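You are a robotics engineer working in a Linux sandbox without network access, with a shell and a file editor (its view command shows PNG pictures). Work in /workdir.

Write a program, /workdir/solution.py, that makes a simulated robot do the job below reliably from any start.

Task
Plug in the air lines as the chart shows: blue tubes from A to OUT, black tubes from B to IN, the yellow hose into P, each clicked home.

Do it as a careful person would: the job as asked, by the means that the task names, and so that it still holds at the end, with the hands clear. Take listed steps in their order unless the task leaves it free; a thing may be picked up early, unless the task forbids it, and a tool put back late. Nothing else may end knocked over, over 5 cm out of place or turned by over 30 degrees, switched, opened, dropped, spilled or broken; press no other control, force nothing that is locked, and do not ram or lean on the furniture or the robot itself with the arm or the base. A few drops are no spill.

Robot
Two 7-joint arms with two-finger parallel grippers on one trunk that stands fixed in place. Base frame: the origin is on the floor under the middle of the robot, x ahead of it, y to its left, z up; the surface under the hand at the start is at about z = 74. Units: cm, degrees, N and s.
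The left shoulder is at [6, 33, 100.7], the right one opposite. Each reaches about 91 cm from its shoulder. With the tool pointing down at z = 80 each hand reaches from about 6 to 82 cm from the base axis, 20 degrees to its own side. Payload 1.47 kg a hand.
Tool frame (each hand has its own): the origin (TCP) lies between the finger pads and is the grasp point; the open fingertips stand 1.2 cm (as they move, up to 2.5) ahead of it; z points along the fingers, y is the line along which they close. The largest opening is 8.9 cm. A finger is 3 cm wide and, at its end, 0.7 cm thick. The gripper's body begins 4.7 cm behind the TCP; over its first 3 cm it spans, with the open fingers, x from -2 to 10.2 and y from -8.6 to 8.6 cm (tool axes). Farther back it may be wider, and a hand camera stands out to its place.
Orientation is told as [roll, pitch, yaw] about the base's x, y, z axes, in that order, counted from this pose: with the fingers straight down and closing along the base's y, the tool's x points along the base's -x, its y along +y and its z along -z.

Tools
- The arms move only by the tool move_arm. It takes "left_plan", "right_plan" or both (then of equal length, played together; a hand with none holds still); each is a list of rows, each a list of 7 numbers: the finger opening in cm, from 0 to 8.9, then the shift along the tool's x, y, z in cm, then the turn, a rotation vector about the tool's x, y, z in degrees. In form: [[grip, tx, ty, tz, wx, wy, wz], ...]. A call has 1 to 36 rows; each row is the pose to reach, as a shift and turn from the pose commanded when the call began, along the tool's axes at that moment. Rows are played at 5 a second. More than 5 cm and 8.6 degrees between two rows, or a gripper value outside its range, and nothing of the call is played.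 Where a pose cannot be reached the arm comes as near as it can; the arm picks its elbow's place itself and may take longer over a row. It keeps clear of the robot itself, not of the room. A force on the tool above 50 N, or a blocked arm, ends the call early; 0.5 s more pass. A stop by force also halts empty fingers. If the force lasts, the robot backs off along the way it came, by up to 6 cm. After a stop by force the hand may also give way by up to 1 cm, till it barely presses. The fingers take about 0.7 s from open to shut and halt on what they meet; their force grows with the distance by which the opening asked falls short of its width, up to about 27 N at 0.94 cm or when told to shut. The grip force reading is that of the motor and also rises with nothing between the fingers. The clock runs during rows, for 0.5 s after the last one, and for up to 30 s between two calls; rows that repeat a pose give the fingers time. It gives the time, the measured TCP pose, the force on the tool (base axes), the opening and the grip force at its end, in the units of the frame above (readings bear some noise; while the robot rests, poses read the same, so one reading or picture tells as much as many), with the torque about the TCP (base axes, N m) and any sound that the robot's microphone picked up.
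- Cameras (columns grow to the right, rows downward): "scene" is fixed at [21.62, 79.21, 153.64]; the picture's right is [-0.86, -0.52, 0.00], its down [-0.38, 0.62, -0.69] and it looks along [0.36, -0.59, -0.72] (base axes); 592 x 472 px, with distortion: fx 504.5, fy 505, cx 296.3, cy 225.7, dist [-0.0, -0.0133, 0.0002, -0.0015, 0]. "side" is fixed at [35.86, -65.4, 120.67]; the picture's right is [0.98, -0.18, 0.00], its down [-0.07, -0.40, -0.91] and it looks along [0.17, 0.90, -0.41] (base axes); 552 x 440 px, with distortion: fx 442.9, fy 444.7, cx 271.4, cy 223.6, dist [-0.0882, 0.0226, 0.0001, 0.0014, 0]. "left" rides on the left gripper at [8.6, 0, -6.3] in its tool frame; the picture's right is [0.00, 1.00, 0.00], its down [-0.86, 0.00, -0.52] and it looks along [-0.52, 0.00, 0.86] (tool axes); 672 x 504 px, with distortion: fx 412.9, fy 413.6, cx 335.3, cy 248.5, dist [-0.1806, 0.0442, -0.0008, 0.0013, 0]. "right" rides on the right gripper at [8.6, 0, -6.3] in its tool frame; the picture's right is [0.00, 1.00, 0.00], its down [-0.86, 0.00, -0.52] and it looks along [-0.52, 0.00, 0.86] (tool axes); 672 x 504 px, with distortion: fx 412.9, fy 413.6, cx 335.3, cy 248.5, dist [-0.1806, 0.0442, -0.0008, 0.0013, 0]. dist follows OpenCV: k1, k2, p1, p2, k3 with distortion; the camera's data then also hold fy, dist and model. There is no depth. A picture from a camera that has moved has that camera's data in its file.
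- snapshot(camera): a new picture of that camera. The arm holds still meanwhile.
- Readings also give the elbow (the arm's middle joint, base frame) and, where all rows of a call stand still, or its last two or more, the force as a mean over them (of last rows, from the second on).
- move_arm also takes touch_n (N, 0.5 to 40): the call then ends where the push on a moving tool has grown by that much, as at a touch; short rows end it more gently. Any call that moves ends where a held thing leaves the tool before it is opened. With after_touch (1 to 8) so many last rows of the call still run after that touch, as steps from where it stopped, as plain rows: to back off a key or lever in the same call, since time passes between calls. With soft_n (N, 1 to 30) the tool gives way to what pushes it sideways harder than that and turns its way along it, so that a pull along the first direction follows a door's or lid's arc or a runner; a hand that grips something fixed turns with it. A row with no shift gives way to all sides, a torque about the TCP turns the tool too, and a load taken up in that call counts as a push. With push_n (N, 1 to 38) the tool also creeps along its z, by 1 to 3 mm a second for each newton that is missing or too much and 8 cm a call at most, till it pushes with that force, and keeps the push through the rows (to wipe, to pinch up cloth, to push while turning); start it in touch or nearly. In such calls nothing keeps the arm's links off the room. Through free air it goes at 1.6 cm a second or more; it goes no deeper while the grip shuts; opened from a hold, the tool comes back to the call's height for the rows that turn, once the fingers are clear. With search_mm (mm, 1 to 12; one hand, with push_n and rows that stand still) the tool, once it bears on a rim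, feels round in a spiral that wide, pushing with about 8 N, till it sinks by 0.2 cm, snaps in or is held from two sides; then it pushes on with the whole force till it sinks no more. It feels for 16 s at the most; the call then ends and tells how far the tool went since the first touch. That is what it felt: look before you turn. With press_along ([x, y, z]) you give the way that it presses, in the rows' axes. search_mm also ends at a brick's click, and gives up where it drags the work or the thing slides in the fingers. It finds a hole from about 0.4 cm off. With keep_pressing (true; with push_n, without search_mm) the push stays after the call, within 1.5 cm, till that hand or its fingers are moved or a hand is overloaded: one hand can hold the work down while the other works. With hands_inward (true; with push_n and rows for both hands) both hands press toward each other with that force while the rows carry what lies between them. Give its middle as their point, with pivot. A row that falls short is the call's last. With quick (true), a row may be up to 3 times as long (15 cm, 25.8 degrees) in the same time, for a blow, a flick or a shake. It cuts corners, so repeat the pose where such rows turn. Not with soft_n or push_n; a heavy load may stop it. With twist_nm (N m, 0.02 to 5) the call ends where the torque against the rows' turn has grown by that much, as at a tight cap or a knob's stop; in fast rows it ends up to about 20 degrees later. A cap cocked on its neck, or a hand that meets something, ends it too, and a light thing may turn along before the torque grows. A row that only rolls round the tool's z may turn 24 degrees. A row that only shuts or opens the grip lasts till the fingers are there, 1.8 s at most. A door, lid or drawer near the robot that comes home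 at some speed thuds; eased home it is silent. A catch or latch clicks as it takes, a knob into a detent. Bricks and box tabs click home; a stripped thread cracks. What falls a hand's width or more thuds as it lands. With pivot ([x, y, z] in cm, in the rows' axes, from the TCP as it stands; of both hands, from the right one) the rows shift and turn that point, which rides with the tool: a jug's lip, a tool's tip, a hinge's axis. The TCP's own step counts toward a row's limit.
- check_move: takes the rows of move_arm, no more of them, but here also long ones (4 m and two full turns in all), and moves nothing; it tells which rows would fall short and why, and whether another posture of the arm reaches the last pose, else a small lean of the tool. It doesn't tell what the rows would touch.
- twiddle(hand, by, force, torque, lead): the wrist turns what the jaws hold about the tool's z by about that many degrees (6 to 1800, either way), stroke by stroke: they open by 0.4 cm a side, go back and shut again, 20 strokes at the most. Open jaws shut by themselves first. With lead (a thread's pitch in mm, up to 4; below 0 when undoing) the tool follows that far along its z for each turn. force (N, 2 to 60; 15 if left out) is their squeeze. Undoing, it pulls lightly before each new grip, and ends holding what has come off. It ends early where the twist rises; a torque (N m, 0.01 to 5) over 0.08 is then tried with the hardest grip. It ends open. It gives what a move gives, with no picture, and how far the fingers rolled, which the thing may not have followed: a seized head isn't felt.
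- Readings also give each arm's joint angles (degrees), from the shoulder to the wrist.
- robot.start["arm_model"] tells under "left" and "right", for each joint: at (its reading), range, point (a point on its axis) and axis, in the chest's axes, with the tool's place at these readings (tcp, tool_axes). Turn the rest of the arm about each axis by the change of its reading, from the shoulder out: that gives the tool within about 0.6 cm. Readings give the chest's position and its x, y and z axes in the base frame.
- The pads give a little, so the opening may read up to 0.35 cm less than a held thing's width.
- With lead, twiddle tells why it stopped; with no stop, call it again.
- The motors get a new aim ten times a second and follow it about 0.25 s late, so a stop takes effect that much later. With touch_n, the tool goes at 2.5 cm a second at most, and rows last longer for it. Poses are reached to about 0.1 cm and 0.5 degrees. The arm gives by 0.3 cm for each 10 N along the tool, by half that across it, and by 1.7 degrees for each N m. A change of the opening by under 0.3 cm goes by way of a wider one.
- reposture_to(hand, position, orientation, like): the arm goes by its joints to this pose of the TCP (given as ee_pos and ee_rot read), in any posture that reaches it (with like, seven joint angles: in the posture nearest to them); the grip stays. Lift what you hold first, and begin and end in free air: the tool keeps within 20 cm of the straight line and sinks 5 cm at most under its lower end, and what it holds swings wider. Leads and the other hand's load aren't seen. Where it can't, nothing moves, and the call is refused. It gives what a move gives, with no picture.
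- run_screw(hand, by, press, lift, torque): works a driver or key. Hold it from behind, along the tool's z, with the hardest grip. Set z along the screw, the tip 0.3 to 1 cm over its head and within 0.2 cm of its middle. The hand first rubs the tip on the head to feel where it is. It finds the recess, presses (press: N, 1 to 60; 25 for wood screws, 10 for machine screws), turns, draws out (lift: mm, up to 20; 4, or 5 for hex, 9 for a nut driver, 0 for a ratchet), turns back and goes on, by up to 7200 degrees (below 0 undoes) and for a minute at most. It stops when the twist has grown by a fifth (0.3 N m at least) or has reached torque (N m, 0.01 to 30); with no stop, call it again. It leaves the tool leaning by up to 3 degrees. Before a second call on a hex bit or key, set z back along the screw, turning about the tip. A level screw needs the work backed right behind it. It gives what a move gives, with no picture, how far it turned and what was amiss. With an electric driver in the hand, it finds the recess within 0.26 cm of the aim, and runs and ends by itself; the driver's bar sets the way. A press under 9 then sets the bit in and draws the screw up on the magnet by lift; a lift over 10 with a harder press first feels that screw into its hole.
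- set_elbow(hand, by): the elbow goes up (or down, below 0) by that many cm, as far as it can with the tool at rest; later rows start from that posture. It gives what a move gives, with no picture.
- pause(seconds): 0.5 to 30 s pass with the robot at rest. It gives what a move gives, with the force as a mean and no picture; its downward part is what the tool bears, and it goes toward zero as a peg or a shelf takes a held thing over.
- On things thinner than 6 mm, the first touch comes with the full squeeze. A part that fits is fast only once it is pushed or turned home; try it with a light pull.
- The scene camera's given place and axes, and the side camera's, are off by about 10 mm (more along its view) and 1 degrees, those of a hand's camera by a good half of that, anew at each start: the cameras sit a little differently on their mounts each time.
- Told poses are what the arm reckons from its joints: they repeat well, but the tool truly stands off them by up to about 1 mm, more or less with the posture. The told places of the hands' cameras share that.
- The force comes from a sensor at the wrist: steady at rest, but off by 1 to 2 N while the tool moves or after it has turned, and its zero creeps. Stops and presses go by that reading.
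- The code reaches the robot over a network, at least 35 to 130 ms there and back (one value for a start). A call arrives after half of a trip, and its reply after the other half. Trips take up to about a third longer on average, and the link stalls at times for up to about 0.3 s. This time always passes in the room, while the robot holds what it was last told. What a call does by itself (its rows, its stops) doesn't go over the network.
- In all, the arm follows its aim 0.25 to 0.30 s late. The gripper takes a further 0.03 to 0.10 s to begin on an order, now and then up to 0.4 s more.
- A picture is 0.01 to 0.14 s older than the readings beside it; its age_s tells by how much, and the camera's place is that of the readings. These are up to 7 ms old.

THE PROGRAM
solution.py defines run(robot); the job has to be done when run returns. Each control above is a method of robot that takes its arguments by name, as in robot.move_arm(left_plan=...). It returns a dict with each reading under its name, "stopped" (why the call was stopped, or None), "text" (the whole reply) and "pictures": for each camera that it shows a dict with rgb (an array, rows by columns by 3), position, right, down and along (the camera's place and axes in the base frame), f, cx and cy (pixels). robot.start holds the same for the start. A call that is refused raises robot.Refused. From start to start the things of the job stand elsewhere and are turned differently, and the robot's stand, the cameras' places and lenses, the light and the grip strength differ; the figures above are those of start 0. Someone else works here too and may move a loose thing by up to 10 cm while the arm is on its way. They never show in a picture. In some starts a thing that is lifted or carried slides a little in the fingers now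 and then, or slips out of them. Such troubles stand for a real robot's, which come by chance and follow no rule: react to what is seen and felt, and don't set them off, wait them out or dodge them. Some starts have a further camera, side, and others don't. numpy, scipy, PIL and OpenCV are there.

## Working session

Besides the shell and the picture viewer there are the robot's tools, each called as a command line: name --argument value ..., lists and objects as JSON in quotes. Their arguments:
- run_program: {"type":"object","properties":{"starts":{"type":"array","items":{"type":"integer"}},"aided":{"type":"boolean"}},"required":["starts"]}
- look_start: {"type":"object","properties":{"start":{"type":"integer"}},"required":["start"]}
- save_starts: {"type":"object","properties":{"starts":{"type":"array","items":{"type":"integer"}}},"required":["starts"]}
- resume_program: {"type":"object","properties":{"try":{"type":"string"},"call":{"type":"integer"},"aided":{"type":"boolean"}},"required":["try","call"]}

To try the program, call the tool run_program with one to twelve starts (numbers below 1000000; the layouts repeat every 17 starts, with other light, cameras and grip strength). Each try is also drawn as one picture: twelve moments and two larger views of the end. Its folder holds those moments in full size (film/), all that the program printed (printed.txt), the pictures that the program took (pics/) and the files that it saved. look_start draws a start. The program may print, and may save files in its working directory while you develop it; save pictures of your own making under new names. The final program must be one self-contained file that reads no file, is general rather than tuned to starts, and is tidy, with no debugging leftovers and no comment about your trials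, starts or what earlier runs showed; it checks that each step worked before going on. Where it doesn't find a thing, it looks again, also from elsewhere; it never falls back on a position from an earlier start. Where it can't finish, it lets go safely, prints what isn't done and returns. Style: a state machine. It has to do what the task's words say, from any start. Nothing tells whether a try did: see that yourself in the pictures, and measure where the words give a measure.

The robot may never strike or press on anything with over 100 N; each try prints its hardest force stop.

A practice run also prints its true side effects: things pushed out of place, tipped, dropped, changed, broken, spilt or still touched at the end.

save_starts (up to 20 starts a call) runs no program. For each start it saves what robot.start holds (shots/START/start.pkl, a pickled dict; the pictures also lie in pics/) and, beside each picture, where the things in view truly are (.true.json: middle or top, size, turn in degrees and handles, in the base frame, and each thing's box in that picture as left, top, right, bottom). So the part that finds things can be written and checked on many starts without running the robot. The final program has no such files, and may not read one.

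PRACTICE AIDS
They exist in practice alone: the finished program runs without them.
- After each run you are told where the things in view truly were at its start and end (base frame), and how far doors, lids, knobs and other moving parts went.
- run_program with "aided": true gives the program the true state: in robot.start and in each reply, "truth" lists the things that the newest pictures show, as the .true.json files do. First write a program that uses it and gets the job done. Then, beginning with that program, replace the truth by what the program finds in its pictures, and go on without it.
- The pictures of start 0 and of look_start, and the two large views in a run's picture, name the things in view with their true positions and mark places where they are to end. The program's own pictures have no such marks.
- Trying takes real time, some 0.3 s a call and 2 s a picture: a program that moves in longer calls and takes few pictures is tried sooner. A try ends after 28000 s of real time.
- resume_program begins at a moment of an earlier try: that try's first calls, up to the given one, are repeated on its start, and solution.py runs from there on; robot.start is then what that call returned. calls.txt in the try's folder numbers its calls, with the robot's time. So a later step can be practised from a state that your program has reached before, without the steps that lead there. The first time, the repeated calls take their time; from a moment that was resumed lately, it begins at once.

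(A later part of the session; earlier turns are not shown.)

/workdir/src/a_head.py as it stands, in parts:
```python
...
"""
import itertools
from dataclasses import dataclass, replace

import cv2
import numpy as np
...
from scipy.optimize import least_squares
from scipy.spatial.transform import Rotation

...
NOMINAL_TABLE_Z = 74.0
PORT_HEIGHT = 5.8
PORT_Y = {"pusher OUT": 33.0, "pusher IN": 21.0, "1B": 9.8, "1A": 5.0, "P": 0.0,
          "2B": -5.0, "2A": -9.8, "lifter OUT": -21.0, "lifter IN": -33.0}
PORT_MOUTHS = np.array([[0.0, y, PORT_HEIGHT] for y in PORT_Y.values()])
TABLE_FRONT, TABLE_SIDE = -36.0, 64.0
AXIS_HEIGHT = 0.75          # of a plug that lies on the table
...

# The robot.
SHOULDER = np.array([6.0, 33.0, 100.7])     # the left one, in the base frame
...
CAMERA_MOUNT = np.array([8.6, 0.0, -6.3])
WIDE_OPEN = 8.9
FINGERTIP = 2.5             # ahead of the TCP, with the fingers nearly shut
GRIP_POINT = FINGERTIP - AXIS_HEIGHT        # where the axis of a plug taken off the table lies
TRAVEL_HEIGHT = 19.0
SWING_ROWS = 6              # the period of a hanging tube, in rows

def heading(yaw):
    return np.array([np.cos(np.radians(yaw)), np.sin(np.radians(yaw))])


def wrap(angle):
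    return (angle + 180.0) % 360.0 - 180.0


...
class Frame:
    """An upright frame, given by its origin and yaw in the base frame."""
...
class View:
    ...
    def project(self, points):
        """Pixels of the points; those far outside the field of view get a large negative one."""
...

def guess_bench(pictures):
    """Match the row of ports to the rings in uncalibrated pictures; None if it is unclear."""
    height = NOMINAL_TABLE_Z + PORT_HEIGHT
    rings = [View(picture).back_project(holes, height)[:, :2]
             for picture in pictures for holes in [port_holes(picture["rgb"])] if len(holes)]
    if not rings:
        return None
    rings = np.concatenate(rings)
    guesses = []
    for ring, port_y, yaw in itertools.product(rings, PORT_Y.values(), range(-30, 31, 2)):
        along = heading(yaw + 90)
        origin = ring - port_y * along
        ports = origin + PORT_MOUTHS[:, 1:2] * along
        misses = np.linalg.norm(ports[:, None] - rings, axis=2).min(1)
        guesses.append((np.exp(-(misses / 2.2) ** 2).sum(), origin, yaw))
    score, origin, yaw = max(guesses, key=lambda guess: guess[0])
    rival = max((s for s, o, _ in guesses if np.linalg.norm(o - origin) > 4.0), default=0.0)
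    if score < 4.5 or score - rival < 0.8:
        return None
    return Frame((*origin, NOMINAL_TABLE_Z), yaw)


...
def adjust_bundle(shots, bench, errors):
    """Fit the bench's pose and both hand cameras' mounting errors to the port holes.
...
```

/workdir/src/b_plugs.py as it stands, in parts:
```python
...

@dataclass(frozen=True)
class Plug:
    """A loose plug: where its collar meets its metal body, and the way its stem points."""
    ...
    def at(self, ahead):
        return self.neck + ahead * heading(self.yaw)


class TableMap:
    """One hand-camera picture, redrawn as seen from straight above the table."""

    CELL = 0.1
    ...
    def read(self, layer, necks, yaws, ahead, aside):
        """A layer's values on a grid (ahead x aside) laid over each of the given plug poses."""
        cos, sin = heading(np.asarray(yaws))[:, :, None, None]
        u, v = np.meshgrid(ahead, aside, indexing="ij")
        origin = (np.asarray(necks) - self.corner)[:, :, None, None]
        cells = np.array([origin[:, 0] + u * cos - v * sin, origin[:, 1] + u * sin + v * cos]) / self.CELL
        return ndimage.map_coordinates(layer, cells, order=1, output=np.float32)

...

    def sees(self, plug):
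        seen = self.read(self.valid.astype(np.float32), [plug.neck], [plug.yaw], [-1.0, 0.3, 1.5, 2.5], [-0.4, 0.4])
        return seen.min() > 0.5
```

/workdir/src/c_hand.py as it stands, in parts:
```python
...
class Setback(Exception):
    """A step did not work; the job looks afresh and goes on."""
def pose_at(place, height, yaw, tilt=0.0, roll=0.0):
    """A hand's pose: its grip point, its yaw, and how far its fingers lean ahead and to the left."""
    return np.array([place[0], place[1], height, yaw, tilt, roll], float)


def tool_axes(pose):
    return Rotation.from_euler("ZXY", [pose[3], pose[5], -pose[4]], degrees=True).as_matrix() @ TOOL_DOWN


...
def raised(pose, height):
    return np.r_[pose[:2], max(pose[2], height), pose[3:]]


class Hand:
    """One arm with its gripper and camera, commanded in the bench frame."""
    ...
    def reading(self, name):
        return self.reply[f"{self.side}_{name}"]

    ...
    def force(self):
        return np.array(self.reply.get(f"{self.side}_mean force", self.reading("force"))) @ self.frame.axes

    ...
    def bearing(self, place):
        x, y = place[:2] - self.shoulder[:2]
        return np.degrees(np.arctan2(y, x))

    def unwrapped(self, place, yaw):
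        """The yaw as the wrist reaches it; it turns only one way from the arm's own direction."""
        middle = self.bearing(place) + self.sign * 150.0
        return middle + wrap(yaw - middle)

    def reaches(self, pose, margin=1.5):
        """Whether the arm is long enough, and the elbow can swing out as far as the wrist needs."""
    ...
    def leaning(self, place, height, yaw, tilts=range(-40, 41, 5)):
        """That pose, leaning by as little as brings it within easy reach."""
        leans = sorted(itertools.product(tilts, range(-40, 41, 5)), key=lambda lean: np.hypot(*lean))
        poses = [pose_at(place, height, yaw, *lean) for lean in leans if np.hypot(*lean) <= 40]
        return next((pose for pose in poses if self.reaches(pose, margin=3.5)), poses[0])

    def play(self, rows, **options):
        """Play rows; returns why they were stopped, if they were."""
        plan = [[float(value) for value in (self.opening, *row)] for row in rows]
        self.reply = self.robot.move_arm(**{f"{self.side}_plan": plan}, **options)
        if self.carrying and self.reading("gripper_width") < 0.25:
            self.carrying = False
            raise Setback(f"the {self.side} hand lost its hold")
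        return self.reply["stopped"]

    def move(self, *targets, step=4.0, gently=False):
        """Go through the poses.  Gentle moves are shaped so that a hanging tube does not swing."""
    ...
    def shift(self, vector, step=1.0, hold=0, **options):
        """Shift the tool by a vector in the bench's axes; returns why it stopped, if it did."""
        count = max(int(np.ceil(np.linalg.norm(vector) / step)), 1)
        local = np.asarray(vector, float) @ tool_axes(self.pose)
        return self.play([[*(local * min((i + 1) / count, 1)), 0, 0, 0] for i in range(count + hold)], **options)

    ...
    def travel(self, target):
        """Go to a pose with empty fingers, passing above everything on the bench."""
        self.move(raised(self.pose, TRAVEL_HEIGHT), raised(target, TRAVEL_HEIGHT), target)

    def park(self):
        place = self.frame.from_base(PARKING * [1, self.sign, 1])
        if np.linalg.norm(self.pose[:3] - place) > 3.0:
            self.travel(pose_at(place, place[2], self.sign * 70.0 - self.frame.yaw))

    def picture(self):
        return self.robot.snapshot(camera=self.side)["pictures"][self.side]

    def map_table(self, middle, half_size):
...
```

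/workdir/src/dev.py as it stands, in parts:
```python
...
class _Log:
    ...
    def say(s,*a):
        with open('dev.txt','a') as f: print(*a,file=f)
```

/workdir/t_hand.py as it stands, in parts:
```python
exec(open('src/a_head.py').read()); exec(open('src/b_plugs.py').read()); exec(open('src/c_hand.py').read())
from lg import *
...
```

View /workdir/view/b.png

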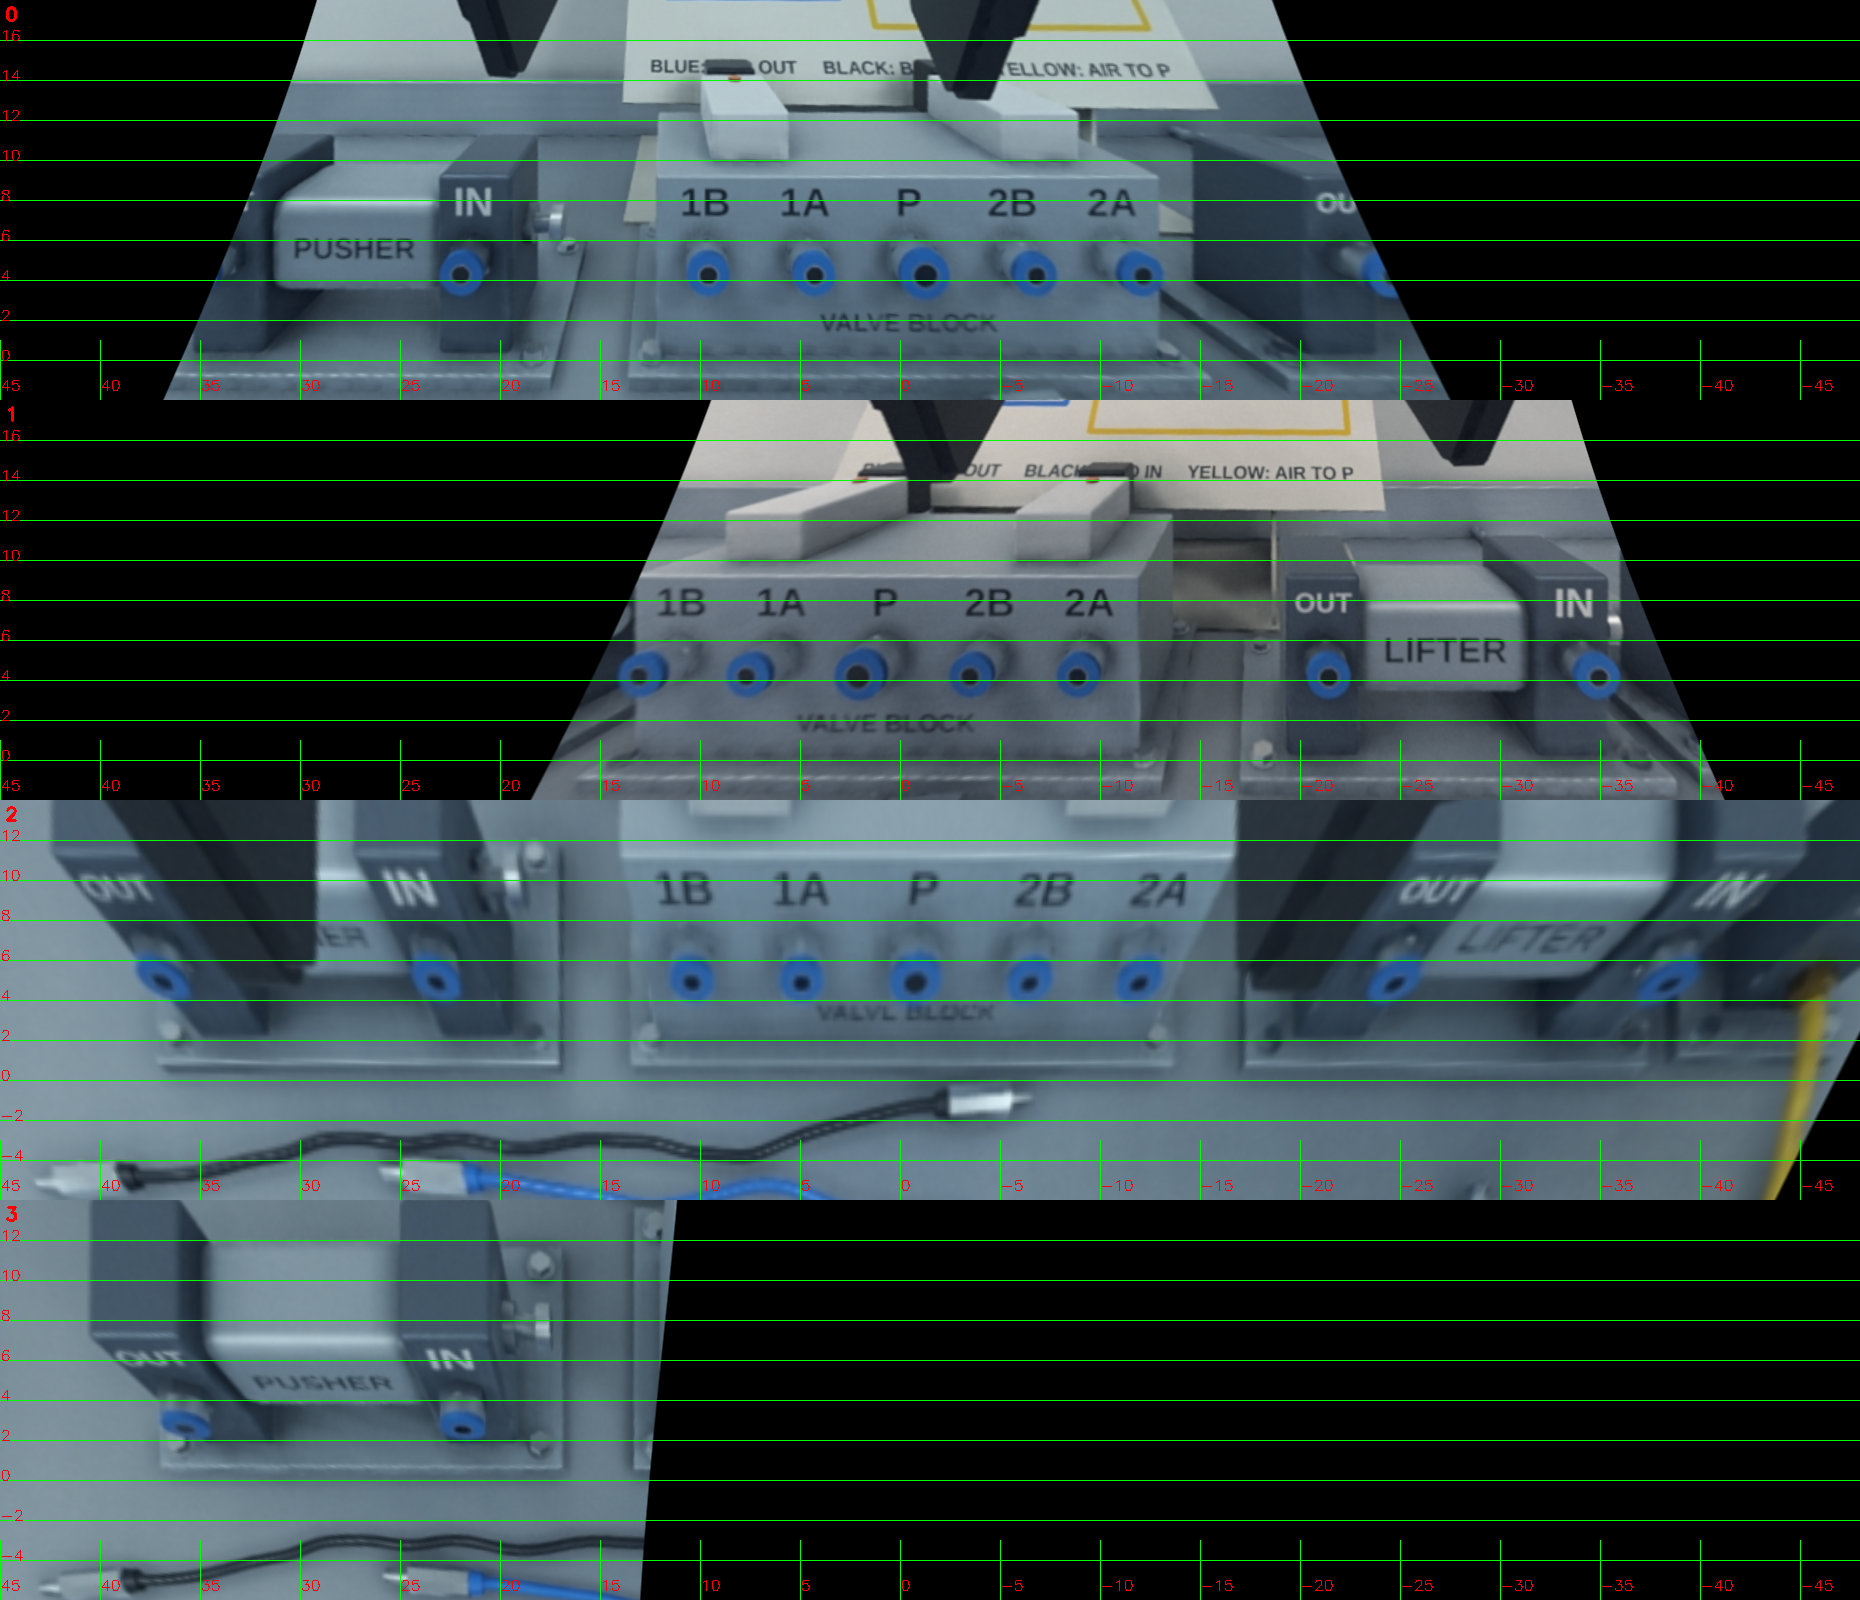

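```bash
cd /workdir; python3 - <<'EOF'
s=open('src/a_head.py').read()
s=s.replace('''import itertools
from dataclasses import dataclass, replace
''','''import itertools
from dataclasses import dataclass, replace
from enum import Enum, auto
''').replace("from scipy.spatial.transform","from scipy.spatial import cKDTree\nfrom scipy.spatial.transform")
a=s.index("TABLE_FRONT, TABLE_SIDE"); b=s.index("# The robot.")
s=s[:a]+'''AIR_OUTLET = np.array([1.8, -42.5])
TABLE_FRONT, TABLE_SIDE = -36.0, 64.0
# Boxes that reach back from a front face: (front x, right y, left y, bottom z, top z).
BLOCKS = [(0.9, -47.0, 37.0, 0.0, 0.5), (2.2, -12.3, 12.3, 0.0, 9.6), (3.2, -9.5, 9.5, 9.6, 13.0),
          (2.2, 19.2, 34.8, 0.0, 9.6), (2.2, -34.8, -19.2, 0.0, 9.6), (2.2, -46.0, -39.0, 0.0, 14.0),
          (11.0, -25.0, 25.0, 0.0, 36.0)]

# The lines of the chart, in the order of the task: colour, first port, last port.
LINES = [("blue", "2A", "lifter OUT"), ("blue", "1A", "pusher OUT"),
         ("black", "2B", "lifter IN"), ("black", "1B", "pusher IN"), ("yellow", None, "P")]
COLOURS = ("blue", "black", "yellow")
PLUG_RADIUS = {"blue": 0.75, "black": 0.75, "yellow": 0.87}
AXIS_HEIGHT = 0.75          # of a plug that lies on the table
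BODY_GRIP, TUBE_GRIP = 1.05, -2.4           # where to hold, ahead of a plug's neck

'''+s[b:]
s=s.replace("WIDE_OPEN = 8.9","WIDE_OPEN, NARROW_OPEN = 8.9, 2.6")
open('src/a_head.py','w').write(s)

s=open('src/b_plugs.py').read()
s=s.replace("@dataclass(frozen=True)\nclass Plug","@dataclass(frozen=True, eq=False)\nclass Plug")
s=s.replace('''        return self.neck + ahead * heading(self.yaw)
''','''        return self.neck + ahead * heading(self.yaw)

    def near(self, other, distance, turn):
        return (self.colour == other.colour and np.linalg.norm(self.neck - other.neck) < distance
                and abs(wrap(self.yaw - other.yaw)) < turn)
''')
s+='''class Survey:
    """What lies on the table, merged from the maps of several pictures."""

    def __init__(self, maps, filled_ports):
        found = []
        for table in maps:
            seated = [table.view.project([-3.4, PORT_Y[port], PORT_HEIGHT]) for port in filled_ports]
            for plug in table.plugs():
                pixel = table.view.project([*plug.neck, AXIS_HEIGHT])
                if abs(plug.yaw) > 45 or all(np.linalg.norm(pixel - other) > 25 for other in seated):
                    found.append(plug)
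        bodies = []
        for plug in sorted(found, key=lambda plug: -plug.score):
            if not any(plug.near(other, 2.0, 180) for other in bodies):
                bodies.append(plug)
        self.plugs = [plug for plug in bodies if plug.score > 0.3]
        points = [table.covered() for table in maps] + [[AIR_OUTLET]]
        points += [[plug.at(ahead) + aside * heading(plug.yaw + 90)
                    for ahead in np.arange(0, 4.5, 0.4) for aside in (-0.6, 0.6)] for plug in self.plugs]
        self.clutter = cKDTree(np.concatenate(points))

    def of_colour(self, colour):
        return [plug for plug in self.plugs if plug.colour == colour]

    def room(self, points):
        """The least distance from these points to anything that lies on the table."""
        return self.clutter.query(points)[0].min()


'''
s=s.replace('''    def sees(self, plug):''','''    def covered(self):
        """Points of the table that tubes cover; thin shadows are left out."""
        solid = ndimage.binary_opening(self.tubes > 0.6, np.ones((4, 4)))
        return np.argwhere(solid[::2, ::2]) * 2 * self.CELL + self.corner

    def sees(self, plug):''')
open('src/b_plugs.py','w').write(s)
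EOF
cat > src/d_plan.py <<'EOF'
# ---------------------------------------------------------------------------------------------
# Choosing grips and places

def hand_outline():
    """Points on the narrowly opened hand, in tool axes from the grip point."""
    linkage = [(2.0, 0.0), (2.5, 1.0), (2.5, 2.5), (2.5, 4.0), (3.3, 4.7), (4.4, 5.45), (5.5, 6.2),
               (6.5, 6.9), (6.5, 7.6), (5.9, 9.0)]
    points = [(x, side * y, up) for y, up in linkage for x in (-1.7, 0, 1.7) for side in (-1, 1)]
    points += itertools.product((-2.9, 0, 3.4), np.linspace(-5.4, 5.4, 5), (7.2, 9.0, 12.0))
    points += itertools.product((7.5, 11.0), (-2.5, 0, 2.5), (8.8, 11.0))
    return np.array(points) * [1, 1, -1] + [0, 0, AXIS_HEIGHT]


HAND_OUTLINE = hand_outline()


def clear_of_bench(pose, filled_ports, margin=0.35):
    """Whether the hand can come down along its fingers to that pose without meeting the bench."""
    boxes = np.array(BLOCKS + [(-7.0 if port in filled_ports else 0.0, y - 1.1, y + 1.1, 4.7, 6.9)
                               for port, y in PORT_Y.items()])
    outline = np.concatenate([HAND_OUTLINE - [0, 0, back] for back in np.arange(0.0, 8.0, 1.5)])
    x, y, z = (pose[:3] + outline @ tool_axes(pose).T).T[..., None]
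    front, right, left, bottom, top = boxes.T
    return not ((x > front - margin) & (y > right - margin) & (y < left + margin)
                & (z > bottom - margin) & (z < top + margin)).any()


def backed_off(pose, distance):
    return np.r_[pose[:3] - distance * tool_axes(pose)[:, 2], pose[3:]]


def finger_prints(place, yaw):
    """The middle lines of the two open fingertips on the table."""
    return np.array([place + ahead * heading(yaw) + aside * heading(yaw + 90)
                     for ahead in np.linspace(-1.5, 1.5, 7) for aside in (-1.65, 1.65)])


@dataclass(frozen=True, eq=False)
class Grip:
    """A way to hold a plug.  Only a true grip, upright and on the body, is fit for plugging in."""
    hand: Hand
    plug: Plug
    ahead: float = BODY_GRIP
    turn: float = 0.0
    roll: float = 0.0

    @property
    def true(self):
        return self.ahead == BODY_GRIP and self.turn == 0 and self.roll == 0

    def pose(self, plug=None):
        """The hand's pose with a fingertip on the table, for this plug or one that lies elsewhere."""
        plug = plug or self.plug
        place = plug.at(self.ahead)
        pose = pose_at(place, AXIS_HEIGHT, self.hand.unwrapped(place, plug.yaw + self.turn), 0.0, self.roll)
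        roll = np.radians(abs(self.roll))
        return backed_off(pose, (2.0 * np.sin(roll) - AXIS_HEIGHT * (1 - np.cos(roll))) / np.cos(roll))

    def possible(self, filled_ports, plug=None):
        pose = self.pose(plug)
        return (self.hand.reaches(pose) and self.hand.reaches(backed_off(pose, HOVER_HEIGHT))
                and clear_of_bench(pose, filled_ports))

    def room(self, survey):
        return survey.room(finger_prints(self.plug.at(self.ahead), self.plug.yaw))


def port_pose(hand, port):
    """The pose that lines a held plug up in front of the port, or None if it is out of reach."""
    pose = hand.leaning((PORT_APPROACH, PORT_Y[port]), PORT_HEIGHT, 0.0, tilts=[0])
    return pose if abs(pose[5]) <= 25 and hand.reaches(pose + [2.5, 0, 0, 0, 0, 0]) else None


def free_spot(survey, plug, wish, allowed):
    """Where to lay a plug: near the wished-for neck and yaw, with room for the fingers."""
    options = []
    for offset in itertools.product(np.arange(-12.0, 12.1, 1.5), repeat=2):
        spot = replace(plug, neck=wish[:2] + offset, yaw=wish[2])
        if TABLE_FRONT + 5 < spot.neck[0] and abs(spot.neck[1]) < TABLE_SIDE - 8:
            room = survey.room([spot.at(ahead) for ahead in (-1.0, 1.0, 3.0)])
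            options.append((np.linalg.norm(offset) - 5.0 * min(room, 4.5), spot))
    return next((spot for _, spot in sorted(options, key=lambda option: option[0]) if allowed(spot)), None)


def hanging_pose(hand, landing, port, height):
    """The pose from which the free end of a held tube hangs over the landing place."""
    towards = np.degrees(np.arctan2(PORT_Y[port] - landing[1], PORT_APPROACH - landing[0]))
    yaw = max(towards, hand.bearing(landing) - 15.0, 0.0)
    return hand.leaning(landing + HANG_OFFSET * heading(yaw), height, yaw)


def landing_place(survey, hand, colour, first, last):
    """Where the free end should come down while the held end goes to the first port."""
    anchor = np.array([PORT_APPROACH, PORT_Y[first]])
    side = np.sign(PORT_Y[last] - PORT_Y[first])
    options = []
    for distance, angle in itertools.product((29.0, 32.0, 35.0), range(5, 76, 5)):
        way = heading(180.0 - side * angle)
        landing = anchor + distance * way
        if landing[0] < TABLE_FRONT + 5.5:
            continue
        room = survey.room([landing - 1.0 * way, landing - 4.0 * way])
        twin = min([np.linalg.norm(plug.neck - landing) for plug in survey.of_colour(colour)] + [10.0])
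        lean = np.hypot(*hanging_pose(hand, landing, first, HANG_HEIGHT)[4:])
        options.append((min(room, 7.0) + 0.2 * twin + 0.15 * distance - 0.03 * abs(angle - 45) - 0.04 * lean, landing))
    return max(options, key=lambda option: option[0])[1]


EOF
cat > src/e_job.py <<'EOF'
# ---------------------------------------------------------------------------------------------
# The job

class State(Enum):
    FIND_BENCH = auto()
    CALIBRATE = auto()
    SURVEY = auto()
    CHOOSE = auto()
    PICK = auto()
    PUT_DOWN = auto()
    LAY_OUT = auto()
    CARRY = auto()
    INSERT = auto()
    RECOVER = auto()
    FINISH = auto()
    DONE = auto()


class Job:
    """The state machine: each state is a method that returns the next state."""

    MAX_STEPS = 220
    MAX_SETBACKS = 20

    def __init__(self, robot):
        self.robot = robot
        self.left, self.right = Hand(robot, "left"), Hand(robot, "right")
        self.hands = (self.left, self.right)
        self.hand = self.left       # the one at work; the other is parked
        self.filled = set()         # ports whose plugs have clicked home
        self.table = None           # the newest Survey
        self.looks = 0              # surveys in a row that showed nothing to take
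        self.grip = None            # how the plug in hand is held
        self.grip_depth = 0.0       # how far its axis lies ahead of the grip point
        self.port = None            # where it is to go ...
        self.spot = None            # ... or where it is to be laid down
        self.free_end = None        # where the other end of a half-plugged line should lie
        self.bystanders = []        # plugs that lay on the table while that line was in the air
        self.tried = []             # grips that were used to shift a plug
        self.setbacks = 0

    def run(self):
        state = State.FIND_BENCH
        for _ in range(self.MAX_STEPS):
            try:
                state = getattr(self, state.name.lower())()
            except (Setback, self.robot.Refused) as trouble:
                print(f"{state.name.lower()}: {trouble}")
                self.setbacks += 1
                state = State.RECOVER if self.setbacks <= self.MAX_SETBACKS else State.DONE
            if state is State.DONE:
                break
        missing = [port for port in PORT_Y if port not in self.filled]
        print(f"Not plugged in: {', '.join(missing)}." if missing else "All air lines are plugged in.")

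    def use(self, hand):
        if hand is not self.hand:
            self.hand.park()
        self.hand = hand
        return hand

    def set_bench(self, bench):
        for hand in self.hands:
            hand.frame = bench

    @property
    def line(self):
        return next((line for line in LINES if line[2] not in self.filled), None)

    # --- Finding the bench

    def find_bench(self):
        bench = guess_bench([self.robot.start["pictures"][hand.side] for hand in self.hands])
        self.set_bench(Frame((0.0, 0.0, NOMINAL_TABLE_Z)))
        self.right.park()
        for x in (40.0, 30.0, 50.0):
            pictures = []
            for y in (25.0, 5.0, 40.0, -10.0):
                if bench is None:
                    self.left.travel(self.left.leaning((x, y), 28.0, 0.0, tilts=[15]))
                    pictures.append(self.left.picture())
                    bench = guess_bench(pictures)
        if bench is None:
            print("The ports were not found.")
            return State.FINISH
        self.set_bench(bench)
        return State.CALIBRATE

    def calibrate(self):
        """Picture the ports from several sides, to fix the bench and the cameras' mounting."""
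        shots = []
        for hand, middle in ((self.right, -16.0), (self.left, 10.0)):
            self.use(hand)
            for aside, distance, yaw, tilt, roll in ((2, 29, 0, 8, 0), (-1, 27, -8, 32, 0),
                                                     (4, 27, 35, 20, 0), (-6, 24, 10, 15, -18)):
                pose = pose_at((0, 0), 0, hand.sign * yaw, tilt, hand.sign * roll)
                sight = [0, 0, GRIP_POINT] - CAMERA_MOUNT - distance * np.array([-0.43, 0.0, 0.9])
                pose[:3] = [0.0, middle + hand.sign * aside, PORT_HEIGHT] + tool_axes(pose) @ sight
                hand.travel(pose)
                shots.append((hand.side, hand.picture()))
        bench, errors = self.left.frame, {hand.side: hand.camera_error for hand in self.hands}
        for _ in range(2):
            bench, errors, good = adjust_bundle(shots, bench, errors)
        self.set_bench(bench)
        for hand in self.hands:
            hand.camera_error = errors[hand.side]
        return State.SURVEY

    # --- Looking and choosing

    def look_from(self, hand, eye, height, yaw):
        hand.opening = WIDE_OPEN
        hand.travel(hand.leaning(eye + CAMERA_MOUNT[0] * heading(yaw), height, yaw))
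        return hand.map_table((-15.0, eye[1] + 15.0 * heading(yaw)[1]), (22.0, 33.0))

    def survey(self):
        if self.line is None:
            return State.FINISH
        if self.free_end is not None and not self.looks:
            hand = self.use(self.right if PORT_Y[self.line[2]] < 0 else self.left)
            yaw = hand.sign * 90.0
            maps = [self.look_from(hand, self.free_end - 11.0 * heading(yaw), 24.0, yaw)]
        else:
            views = [((-34.0, -22.0), 35.0, 0.0), ((-34.0, 6.0), 35.0, 0.0), ((-17.0, 27.0), 31.0, 90.0)]
            if self.looks:
                views += [((-17.0, 40.0), 24.0, 90.0), ((-2.0, 20.0), 28.0, 180.0), ((-17.0, -20.0), 28.0, 90.0)]
            maps = [self.look_from(self.use(self.left), np.array(eye), height, yaw) for eye, height, yaw in views]
        self.table = Survey(maps, self.filled)
        return State.CHOOSE

    def choose(self):
        colour, first, last = self.line
        self.spot = None
        if first is None or first in self.filled:
            self.port, plugs = last, self.line_end(colour)
        else:
            if self.tidy_up():
                return State.PICK
            self.port, plugs = first, self.table.of_colour(colour)
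        hands = [hand for hand in self.hands if port_pose(hand, self.port) is not None]
        if self.port == first:
            hands = [self.left]
        grips = [Grip(hand, plug) for hand in hands for plug in plugs]
        grips = [grip for grip in grips if grip.possible(self.filled) and grip.room(self.table) > 0.55]
        if grips:
            self.grip = min(grips, key=lambda grip: self.repeats(grip) + abs(grip.pose()[3]) / 100 - grip.plug.score)
            return State.PICK
        if self.plan_shift(plugs, lambda plug: np.r_[min(plug.neck[0], -11.0), plug.neck[1], plug.yaw], hands):
            return State.PICK
        self.looks += 1
        if self.looks <= 2:
            return State.SURVEY
        print(f"No {colour} plug can be taken for port {self.port}.")
        return State.FINISH

    def line_end(self, colour):
        """The free plug of the half-plugged line, as a list of one or none."""
        plugs = self.table.of_colour(colour)
        if self.free_end is None:
            return plugs
        plugs = [plug for plug in plugs if not any(plug.near(other, 1.5, 15) for other in self.bystanders)]
        plugs.sort(key=lambda plug: np.linalg.norm(plug.at(3.0) - self.free_end))
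        return [plug for plug in plugs[:1] if self.looks or np.linalg.norm(plug.at(3.0) - self.free_end) < 9.0]

    def tidy_up(self):
        """Plan to move a plug that is needed later from where the next loops will lie."""
        yellow = [plug for plug in self.table.of_colour("yellow") if plug.neck[0] > -20.0]
        if "2B" not in self.filled and self.plan_shift(yellow, lambda plug: np.array([-25.0, -32.0, 15.0]), self.hands):
            return True
        black = [plug for plug in self.table.of_colour("black")
                 if 20 < plug.yaw < 160 and plug.neck[0] > -21.0 and plug.neck[1] < 37.0]
        return "1A" not in self.filled and self.plan_shift(black, lambda plug: np.array([-12.0, 46.0, 90.0]), [self.left])

    def repeats(self, grip):
        return sum(grip.ahead == other.ahead and grip.plug.near(other.plug, 4.0, 60) for other in self.tried)

    def plan_shift(self, plugs, wish, takers):
        """Plan to lay one of the plugs where one of the takers can get a true grip on it."""
        def cost(grip):
            return (4.0 * max(0.7 - grip.room(self.table), 0) + abs(grip.roll) / 12 + grip.turn / 400
                    + 1.2 * (grip.ahead != BODY_GRIP) + 1.5 * self.repeats(grip) + 0.3 * (grip.hand is not self.hand))

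        grips = [Grip(hand, plug, ahead, turn, roll) for hand in self.hands for plug in plugs for turn in (0, 180)
                 for ahead, roll in [(TUBE_GRIP, 0)] + [(BODY_GRIP, roll) for roll in (0, 8, -8, 16, -16, 24, -24)]]
        for grip in sorted(grips, key=cost):
            if self.repeats(grip) >= 3 or not grip.possible(self.filled):
                continue
            spot = free_spot(self.table, grip.plug, wish(grip.plug), lambda spot: (
                not spot.near(grip.plug, 4.0, 180) and grip.possible(self.filled, spot)
                and abs(grip.pose(spot)[3] - grip.pose()[3]) < 180
                and any(Grip(hand, spot).possible(self.filled) for hand in takers)))
            if spot is not None:
                self.grip, self.spot = grip, spot
                return True
        return False

    # --- Handling a plug

    def pick(self):
        hand = self.use(self.grip.hand)
        hand.opening = NARROW_OPEN
        hand.travel(backed_off(self.grip.pose(), HOVER_HEIGHT))
        close_up = Survey([hand.map_table(self.grip.plug.at(1.0), (9.0, 9.0))], self.filled)
        plug = next((plug for plug in close_up.plugs if plug.near(self.grip.plug, 2.0, 25)), None)
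        if plug is None:
            self.tried.append(self.grip)
            raise Setback(f"the {self.grip.plug.colour} plug is no longer where it was seen")
        self.grip = replace(self.grip, plug=plug)
        self.looks = 0
        pose = self.grip.pose()
        hand.move(backed_off(pose, 2.5), step=2.5)
        hand.move(backed_off(pose, 1.0), step=0.75)
        hand.shift(1.6 * tool_axes(pose)[:, 2], step=0.25, touch_n=3.0)
        hand.grip(0.0)
        width = hand.reading("gripper_width")
        self.grip_depth = hand.pose[2] - PLUG_RADIUS[plug.colour]
        if self.spot is not None or width < 0.3:
            self.tried.append(self.grip)
        if width < 0.3:
            raise Setback(f"the fingers closed without the {plug.colour} plug")
        hand.carrying = True
        if self.spot is not None:
            return State.PUT_DOWN
        if self.grip_depth > 0.3 or abs(width + 0.1 - 2 * PLUG_RADIUS[plug.colour]) > 0.25:
            self.tried.append(self.grip)
            raise Setback(f"the grip on the {plug.colour} plug is not true")
        return State.LAY_OUT if self.port == self.line[1] else State.CARRY

    def put_down(self):
        hand, goal = self.hand, self.grip.pose(self.spot)
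        hand.move(backed_off(hand.pose, 3.0), backed_off(goal, 3.0), backed_off(goal, 1.0), step=2.0)
        self.let_go()
        if self.free_end is not None:
            self.free_end = self.spot.at(3.0)
        return State.SURVEY

    def let_go(self):
        """Lower the held plug till it touches, open the fingers and draw them back."""
        hand = self.hand
        hand.shift([0, 0, 0.2 - hand.pose[2]], step=0.3, touch_n=3.0)
        hand.grip(NARROW_OPEN)
        hand.move(backed_off(hand.pose, HOVER_HEIGHT), step=2.5)

    def lay_out(self):
        """Lift the tube till it hangs free, set its far end down in the open, and lay it to the port."""
        hand, (colour, first, last) = self.hand, self.line
        start, goal = hand.pose, port_pose(hand, first)
        landing = landing_place(self.table, hand, colour, first, last)
        # Under a finished loop the tube is drawn out lengthways; otherwise it is peeled off the table.
        top = np.clip(start[:2] + (12.0 if self.filled else -26.0) * heading(start[3]), (-26.0, -12.0), (-14.0, 56.0))
        shares = (0.0, 0.8, 1.0, 1.0) if self.filled else (0.0, 0.15, 0.55, 1.0)
        hand.move(*(hand.leaning(start[:2] + share * (top - start[:2]), height, start[3])
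                    for share, height in zip(shares, (3.0, 15.0, 32.0, HANG_HEIGHT))), step=3.0, gently=True)
        above = hanging_pose(hand, landing, first, HANG_HEIGHT)
        hand.move(above, step=3.0, gently=True)
        hand.move(*(hand.leaning(above[:2] + share * (goal[:2] - above[:2]), height, above[3] * (1 - share))
                    for share, height in ((0.0, 40.0), (0.35, 29.0), (0.75, 17.0))),
                  raised(goal, 10.0) - [1.5, 0, 0, 0, 0, 0], step=2.2, gently=True)
        self.landing = landing
        return State.INSERT

    def carry(self):
        hand = self.hand
        start, goal = hand.pose, port_pose(hand, self.port)
        hand.move(raised(start, 5.0), raised((start + goal) / 2, 12.0) - [3.0, 0, 0, 0, 0, 0],
                  raised(goal, 10.0) - [1.5, 0, 0, 0, 0, 0], step=2.5, gently=True)
        return State.INSERT

    def insert(self):
        hand = self.hand
        goal = backed_off(port_pose(hand, self.port), self.grip_depth)
        for search_mm in (5, 8):
            hand.move(goal - [0.5, 0, 0, 0, 0, 0], step=1.5)
            hand.move(goal)
            hand.shift([0, 0, 0], hold=2, push_n=22.0, search_mm=search_mm,
                       press_along=[float(value) for value in tool_axes(goal)[0]])
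            if self.seated():
                break
            hand.shift([PORT_APPROACH - 1.0 - hand.pose[0], 0, 0], step=0.5)
        else:
            raise Setback(f"the plug did not click into port {self.port}")
        self.filled.add(self.port)
        self.tried = []
        self.free_end = self.landing if self.port == self.line_of(self.port)[1] else None
        self.bystanders = self.table.plugs
        hand.grip(NARROW_OPEN + 0.3)
        hand.move(hand.pose + [-0.3, 0, 3.0, 0, 0, 0], hand.pose + [-5.0, 0, 11.0, 0, 0, 0], step=2.5)
        return State.SURVEY

    @staticmethod
    def line_of(port):
        return next(line for line in LINES if port in line)

    def seated(self):
        """Whether the plug has clicked, and holds against a light pull."""
        hand = self.hand
        clicked = "snap" in str(hand.reply.get("heard", ""))
        if not clicked and hand.pose[0] < -2.5:
            return False
        hand.shift([-0.7, 0, 0], step=0.35, hold=2)
        holds = hand.force[0] > 5.0
        if holds:
            hand.shift([0.65, 0, 0], step=0.35)
        return holds

    # --- Ending a step that failed, and ending the job

    def recover(self):
        hand = self.hand
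        if hand.carrying:
            pose = hand.pose
            place = np.array([min(pose[0], -13.0), pose[1]])
            hand.move(pose_at(place, pose[2], *pose[3:]), hand.leaning(place, 2.0, pose[3]), step=2.0)
            self.let_go()
            if self.free_end is not None:
                self.free_end = place
        else:
            hand.grip(NARROW_OPEN)
            hand.move(backed_off(hand.pose, 8.0))
        self.looks = max(self.looks, 1)
        return State.SURVEY

    def finish(self):
        for hand in self.hands:
            hand.park()
        return State.DONE


def run(robot):
    Job(robot).run()
EOF
python3 - <<'EOF'
s=open('/workdir/src/a_head.py').read()
s=s.replace('''TRAVEL_HEIGHT = 19.0
''','''TRAVEL_HEIGHT, HOVER_HEIGHT = 17.0, 12.5
PORT_APPROACH = -4.0        # x of the grip point, with the stem just short of the port
HANG_HEIGHT = 49.0          # of the grip point, with a tube hanging clear of the table
HANG_OFFSET = 11.0          # how far behind the grip point the tube's free end then hangs
''')
open('/workdir/src/a_head.py','w').write(s)
EOF
cat > src/dev_run.py <<'EOF'

def run(robot):
    log=_Log(robot); job=Job(log)
    def wrapstate(name):
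        f=getattr(job,name)
        def g():
            log.say('==',name.upper(),sorted(job.filled)); 
            try: r=f()
            except Exception as e:
                log.say('!!',repr(e)); raise
            o=job.left.frame.origin
            if name=='calibrate':
                log.meta=dict(origin=o,yaw=job.left.frame.yaw,errors={h.side:h.camera_error for h in job.hands})
                log.say('bench',o.round(2),round(job.left.frame.yaw,2),[np.r_[h.camera_error[:3],np.degrees(h.camera_error[3:])].round(2) for h in job.hands])
            P=lambda p:(p.colour,p.at(1.95).round(1).tolist(),round(p.yaw),round(p.score,2))
            if name=='survey' and job.table: log.say('seen',[P(p) for p in job.table.plugs])
            if name in('choose','pick') and r!=State.SURVEY and job.grip:
                k=job.grip; log.say('grip',k.hand.side,P(k.plug),k.ahead,k.turn,k.roll,'room',round(k.room(job.table),2),'->',job.port if job.spot is None else P(job.spot),'depth',round(job.grip_depth,2))
            if name=='lay_out': log.say('landing',job.landing.round(1))
            if name in('lay_out','carry') and DEV_PICS: job.hand.picture()
            return r
        setattr(job,name,g)
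    for s in State:
        if s is not State.DONE: wrapstate(s.name.lower())
    job.run()
DEV_PICS=True
EOF
cat > mk.sh <<'EOF'
#!/bin/bash
cd /workdir
if [ "$1" = final ]; then cat src/a_head.py src/b_plugs.py src/c_hand.py src/d_plan.py src/e_job.py > solution.py
else cat src/a_head.py src/b_plugs.py src/c_hand.py src/d_plan.py src/e_job.py src/dev.py src/dev_run.py "$@" > solution.py; fi
python3 -m py_compile solution.py
EOF
./mk.sh
```

```text
(no output)
```

run_program --starts '[10,0]' --aided true

```text
start 10: the program ran to its end; ended at 398 s after 194 calls; force stops 0; side effects: none; picture: runs/011_start10/film.png
truly, at the start (base frame, cm): blue air tube middle [41.5, 24.3, 74.4]; blue air plug middle [42.5, 2.2, 74.7], turned 177.0 degrees; blue air plug middle [39.5, 46.5, 74.7], turned 2.0 degrees; black air tube middle [42.1, 31.9, 74.6]; black air plug middle [36.6, 10.6, 74.7], turned 157.0 degrees; black air plug middle [42.0, 54.0, 74.7], turned 8.0 degrees; blue air tube middle [52.5, 26.1, 74.4]; blue air plug middle [48.9, 4.1, 74.7], turned 171.0 degrees; blue air plug middle [55.0, 48.4, 74.7], turned -4.0 degrees; black air tube middle [56.8, 43.2, 74.4]; black air plug middle [58.7, 20.9, 74.7], turned -175.0 degrees; black air plug middle [54.7, 65.4, 74.7], turned 5.0 degrees; yellow air hose middle [44.6, -12.9, 74.8]; yellow air plug middle [52.0, -3.5, 74.8], turned -89.0 degrees
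truly, at the end (base frame, cm): blue air tube middle [47.3, 10.5, 77.3]; blue air plug middle [58.7, 3.9, 79.8], turned -88.0 degrees; blue air plug middle [58.6, 15.2, 79.8], turned -91.0 degrees; black air tube middle [46.0, 49.2, 74.5]; black air plug middle [42.0, 27.1, 74.7], turned -11.0 degrees; black air plug middle [50.3, 71.1, 74.7], turned 168.0 degrees; blue air tube middle [40.5, 38.9, 76.0]; blue air plug middle [28.9, 56.8, 74.7], turned 19.0 degrees; blue air plug middle [58.6, 30.0, 79.8], turned -90.0 degrees; black air tube middle [56.8, 43.2, 74.4]; black air plug middle [58.7, 20.9, 74.7], turned -175.0 degrees; black air plug middle [54.7, 65.4, 74.7], turned 5.0 degrees; yellow air hose middle [40.8, -16.5, 74.8]; yellow air plug middle [35.0, 0.3, 74.8], turned -27.0 degrees; white bottle middle [56.7, -75.5, 85.0], turned -61.0 degrees; white bottle middle [56.5, -80.7, 85.0], turned -90.0 degrees
pick: the fingers closed without the blue plug
No blue plug can be taken for port pusher OUT.
Not plugged in: pusher OUT, pusher IN, 1B, P, 2B, lifter IN.

start 0: the program ran to its end; ended at 553 s after 276 calls; force stops 0; side effects: air hose plug is still touched; picture: runs/011_start0/film.png
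truly, at the start (base frame, cm): blue air tube middle [38.3, 25.3, 74.4]; blue air plug middle [42.6, 3.3, 74.7], turned -169.0 degrees; blue air plug middle [34.1, 47.2, 74.7], turned 11.0 degrees; black air tube middle [57.2, 34.5, 74.4]; black air plug middle [61.0, 12.5, 74.7], turned -174.0 degrees; black air plug middle [51.8, 56.1, 74.7], turned 14.0 degrees; blue air tube middle [46.9, 12.9, 74.4]; blue air plug middle [43.3, -9.1, 74.7], turned 171.0 degrees; blue air plug middle [50.1, 35.0, 74.7], turned -9.0 degrees; black air tube middle [57.6, 27.7, 74.6]; black air plug middle [54.4, 5.5, 74.7], turned 169.0 degrees; black air plug middle [59.4, 49.9, 74.7], turned -3.0 degrees; yellow air hose middle [50.8, -20.2, 74.8]; yellow air plug middle [59.6, -9.3, 74.8], turned -90.0 degrees
truly, at the end (base frame, cm): blue air tube middle [54.0, 34.5, 78.0]; blue air plug middle [63.5, 48.0, 79.8], turned -90.0 degrees; blue air plug middle [63.6, 20.0, 79.8], turned -91.0 degrees; black air tube middle [51.9, 31.1, 77.8]; black air plug middle [63.6, 36.0, 79.8], turned -90.0 degrees; black air plug middle [63.6, 24.8, 79.8], turned -90.0 degrees; blue air tube middle [52.3, -0.8, 77.2]; blue air plug middle [63.6, -6.1, 79.8], turned -89.0 degrees; blue air plug middle [63.6, 5.2, 79.8], turned -91.0 degrees; black air tube middle [54.0, -4.6, 78.6]; black air plug middle [63.6, -18.0, 79.8], turned -90.0 degrees; black air plug middle [63.6, 9.9, 79.8], turned -89.0 degrees; yellow air hose middle [51.6, -9.7, 76.1]; yellow air plug middle [52.7, 11.2, 78.6], turned -84.0 degrees; air line chart middle [87.2, 14.2, 91.6], turned -90.0 degrees
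carry: the right arm did not get there (out of reach)
recover: the right arm did not get there (out of reach)
recover: the right arm did not get there (out of reach)
recover: the right arm did not get there (out of reach)
recover: the right arm did not get there (out of reach)
recover: the right arm did not get there (out of reach)
recover: the right arm did not get there (out of reach)
recover: the right arm did not get there (out of reach)
recover: the right arm did not get there (out of reach)
recover: the right arm did not get there (out of reach)
recover: the right arm did not get there (out of reach)
recover: the right arm did not get there (out of reach)
recover: the right arm did not get there (out of reach)
recover: the right arm did not get there (out of reach)
recover: the right arm did not get there (out of reach)
recover: the right arm did not get there (out of reach)
recover: the right arm did not get there (out of reach)
recover: the right arm did not get there (out of reach)
recover: the right arm did not get there (out of reach)
recover: the right arm did not get there (out of reach)
recover: the right arm did not get there (out of reach)
Not plugged in: P.
```

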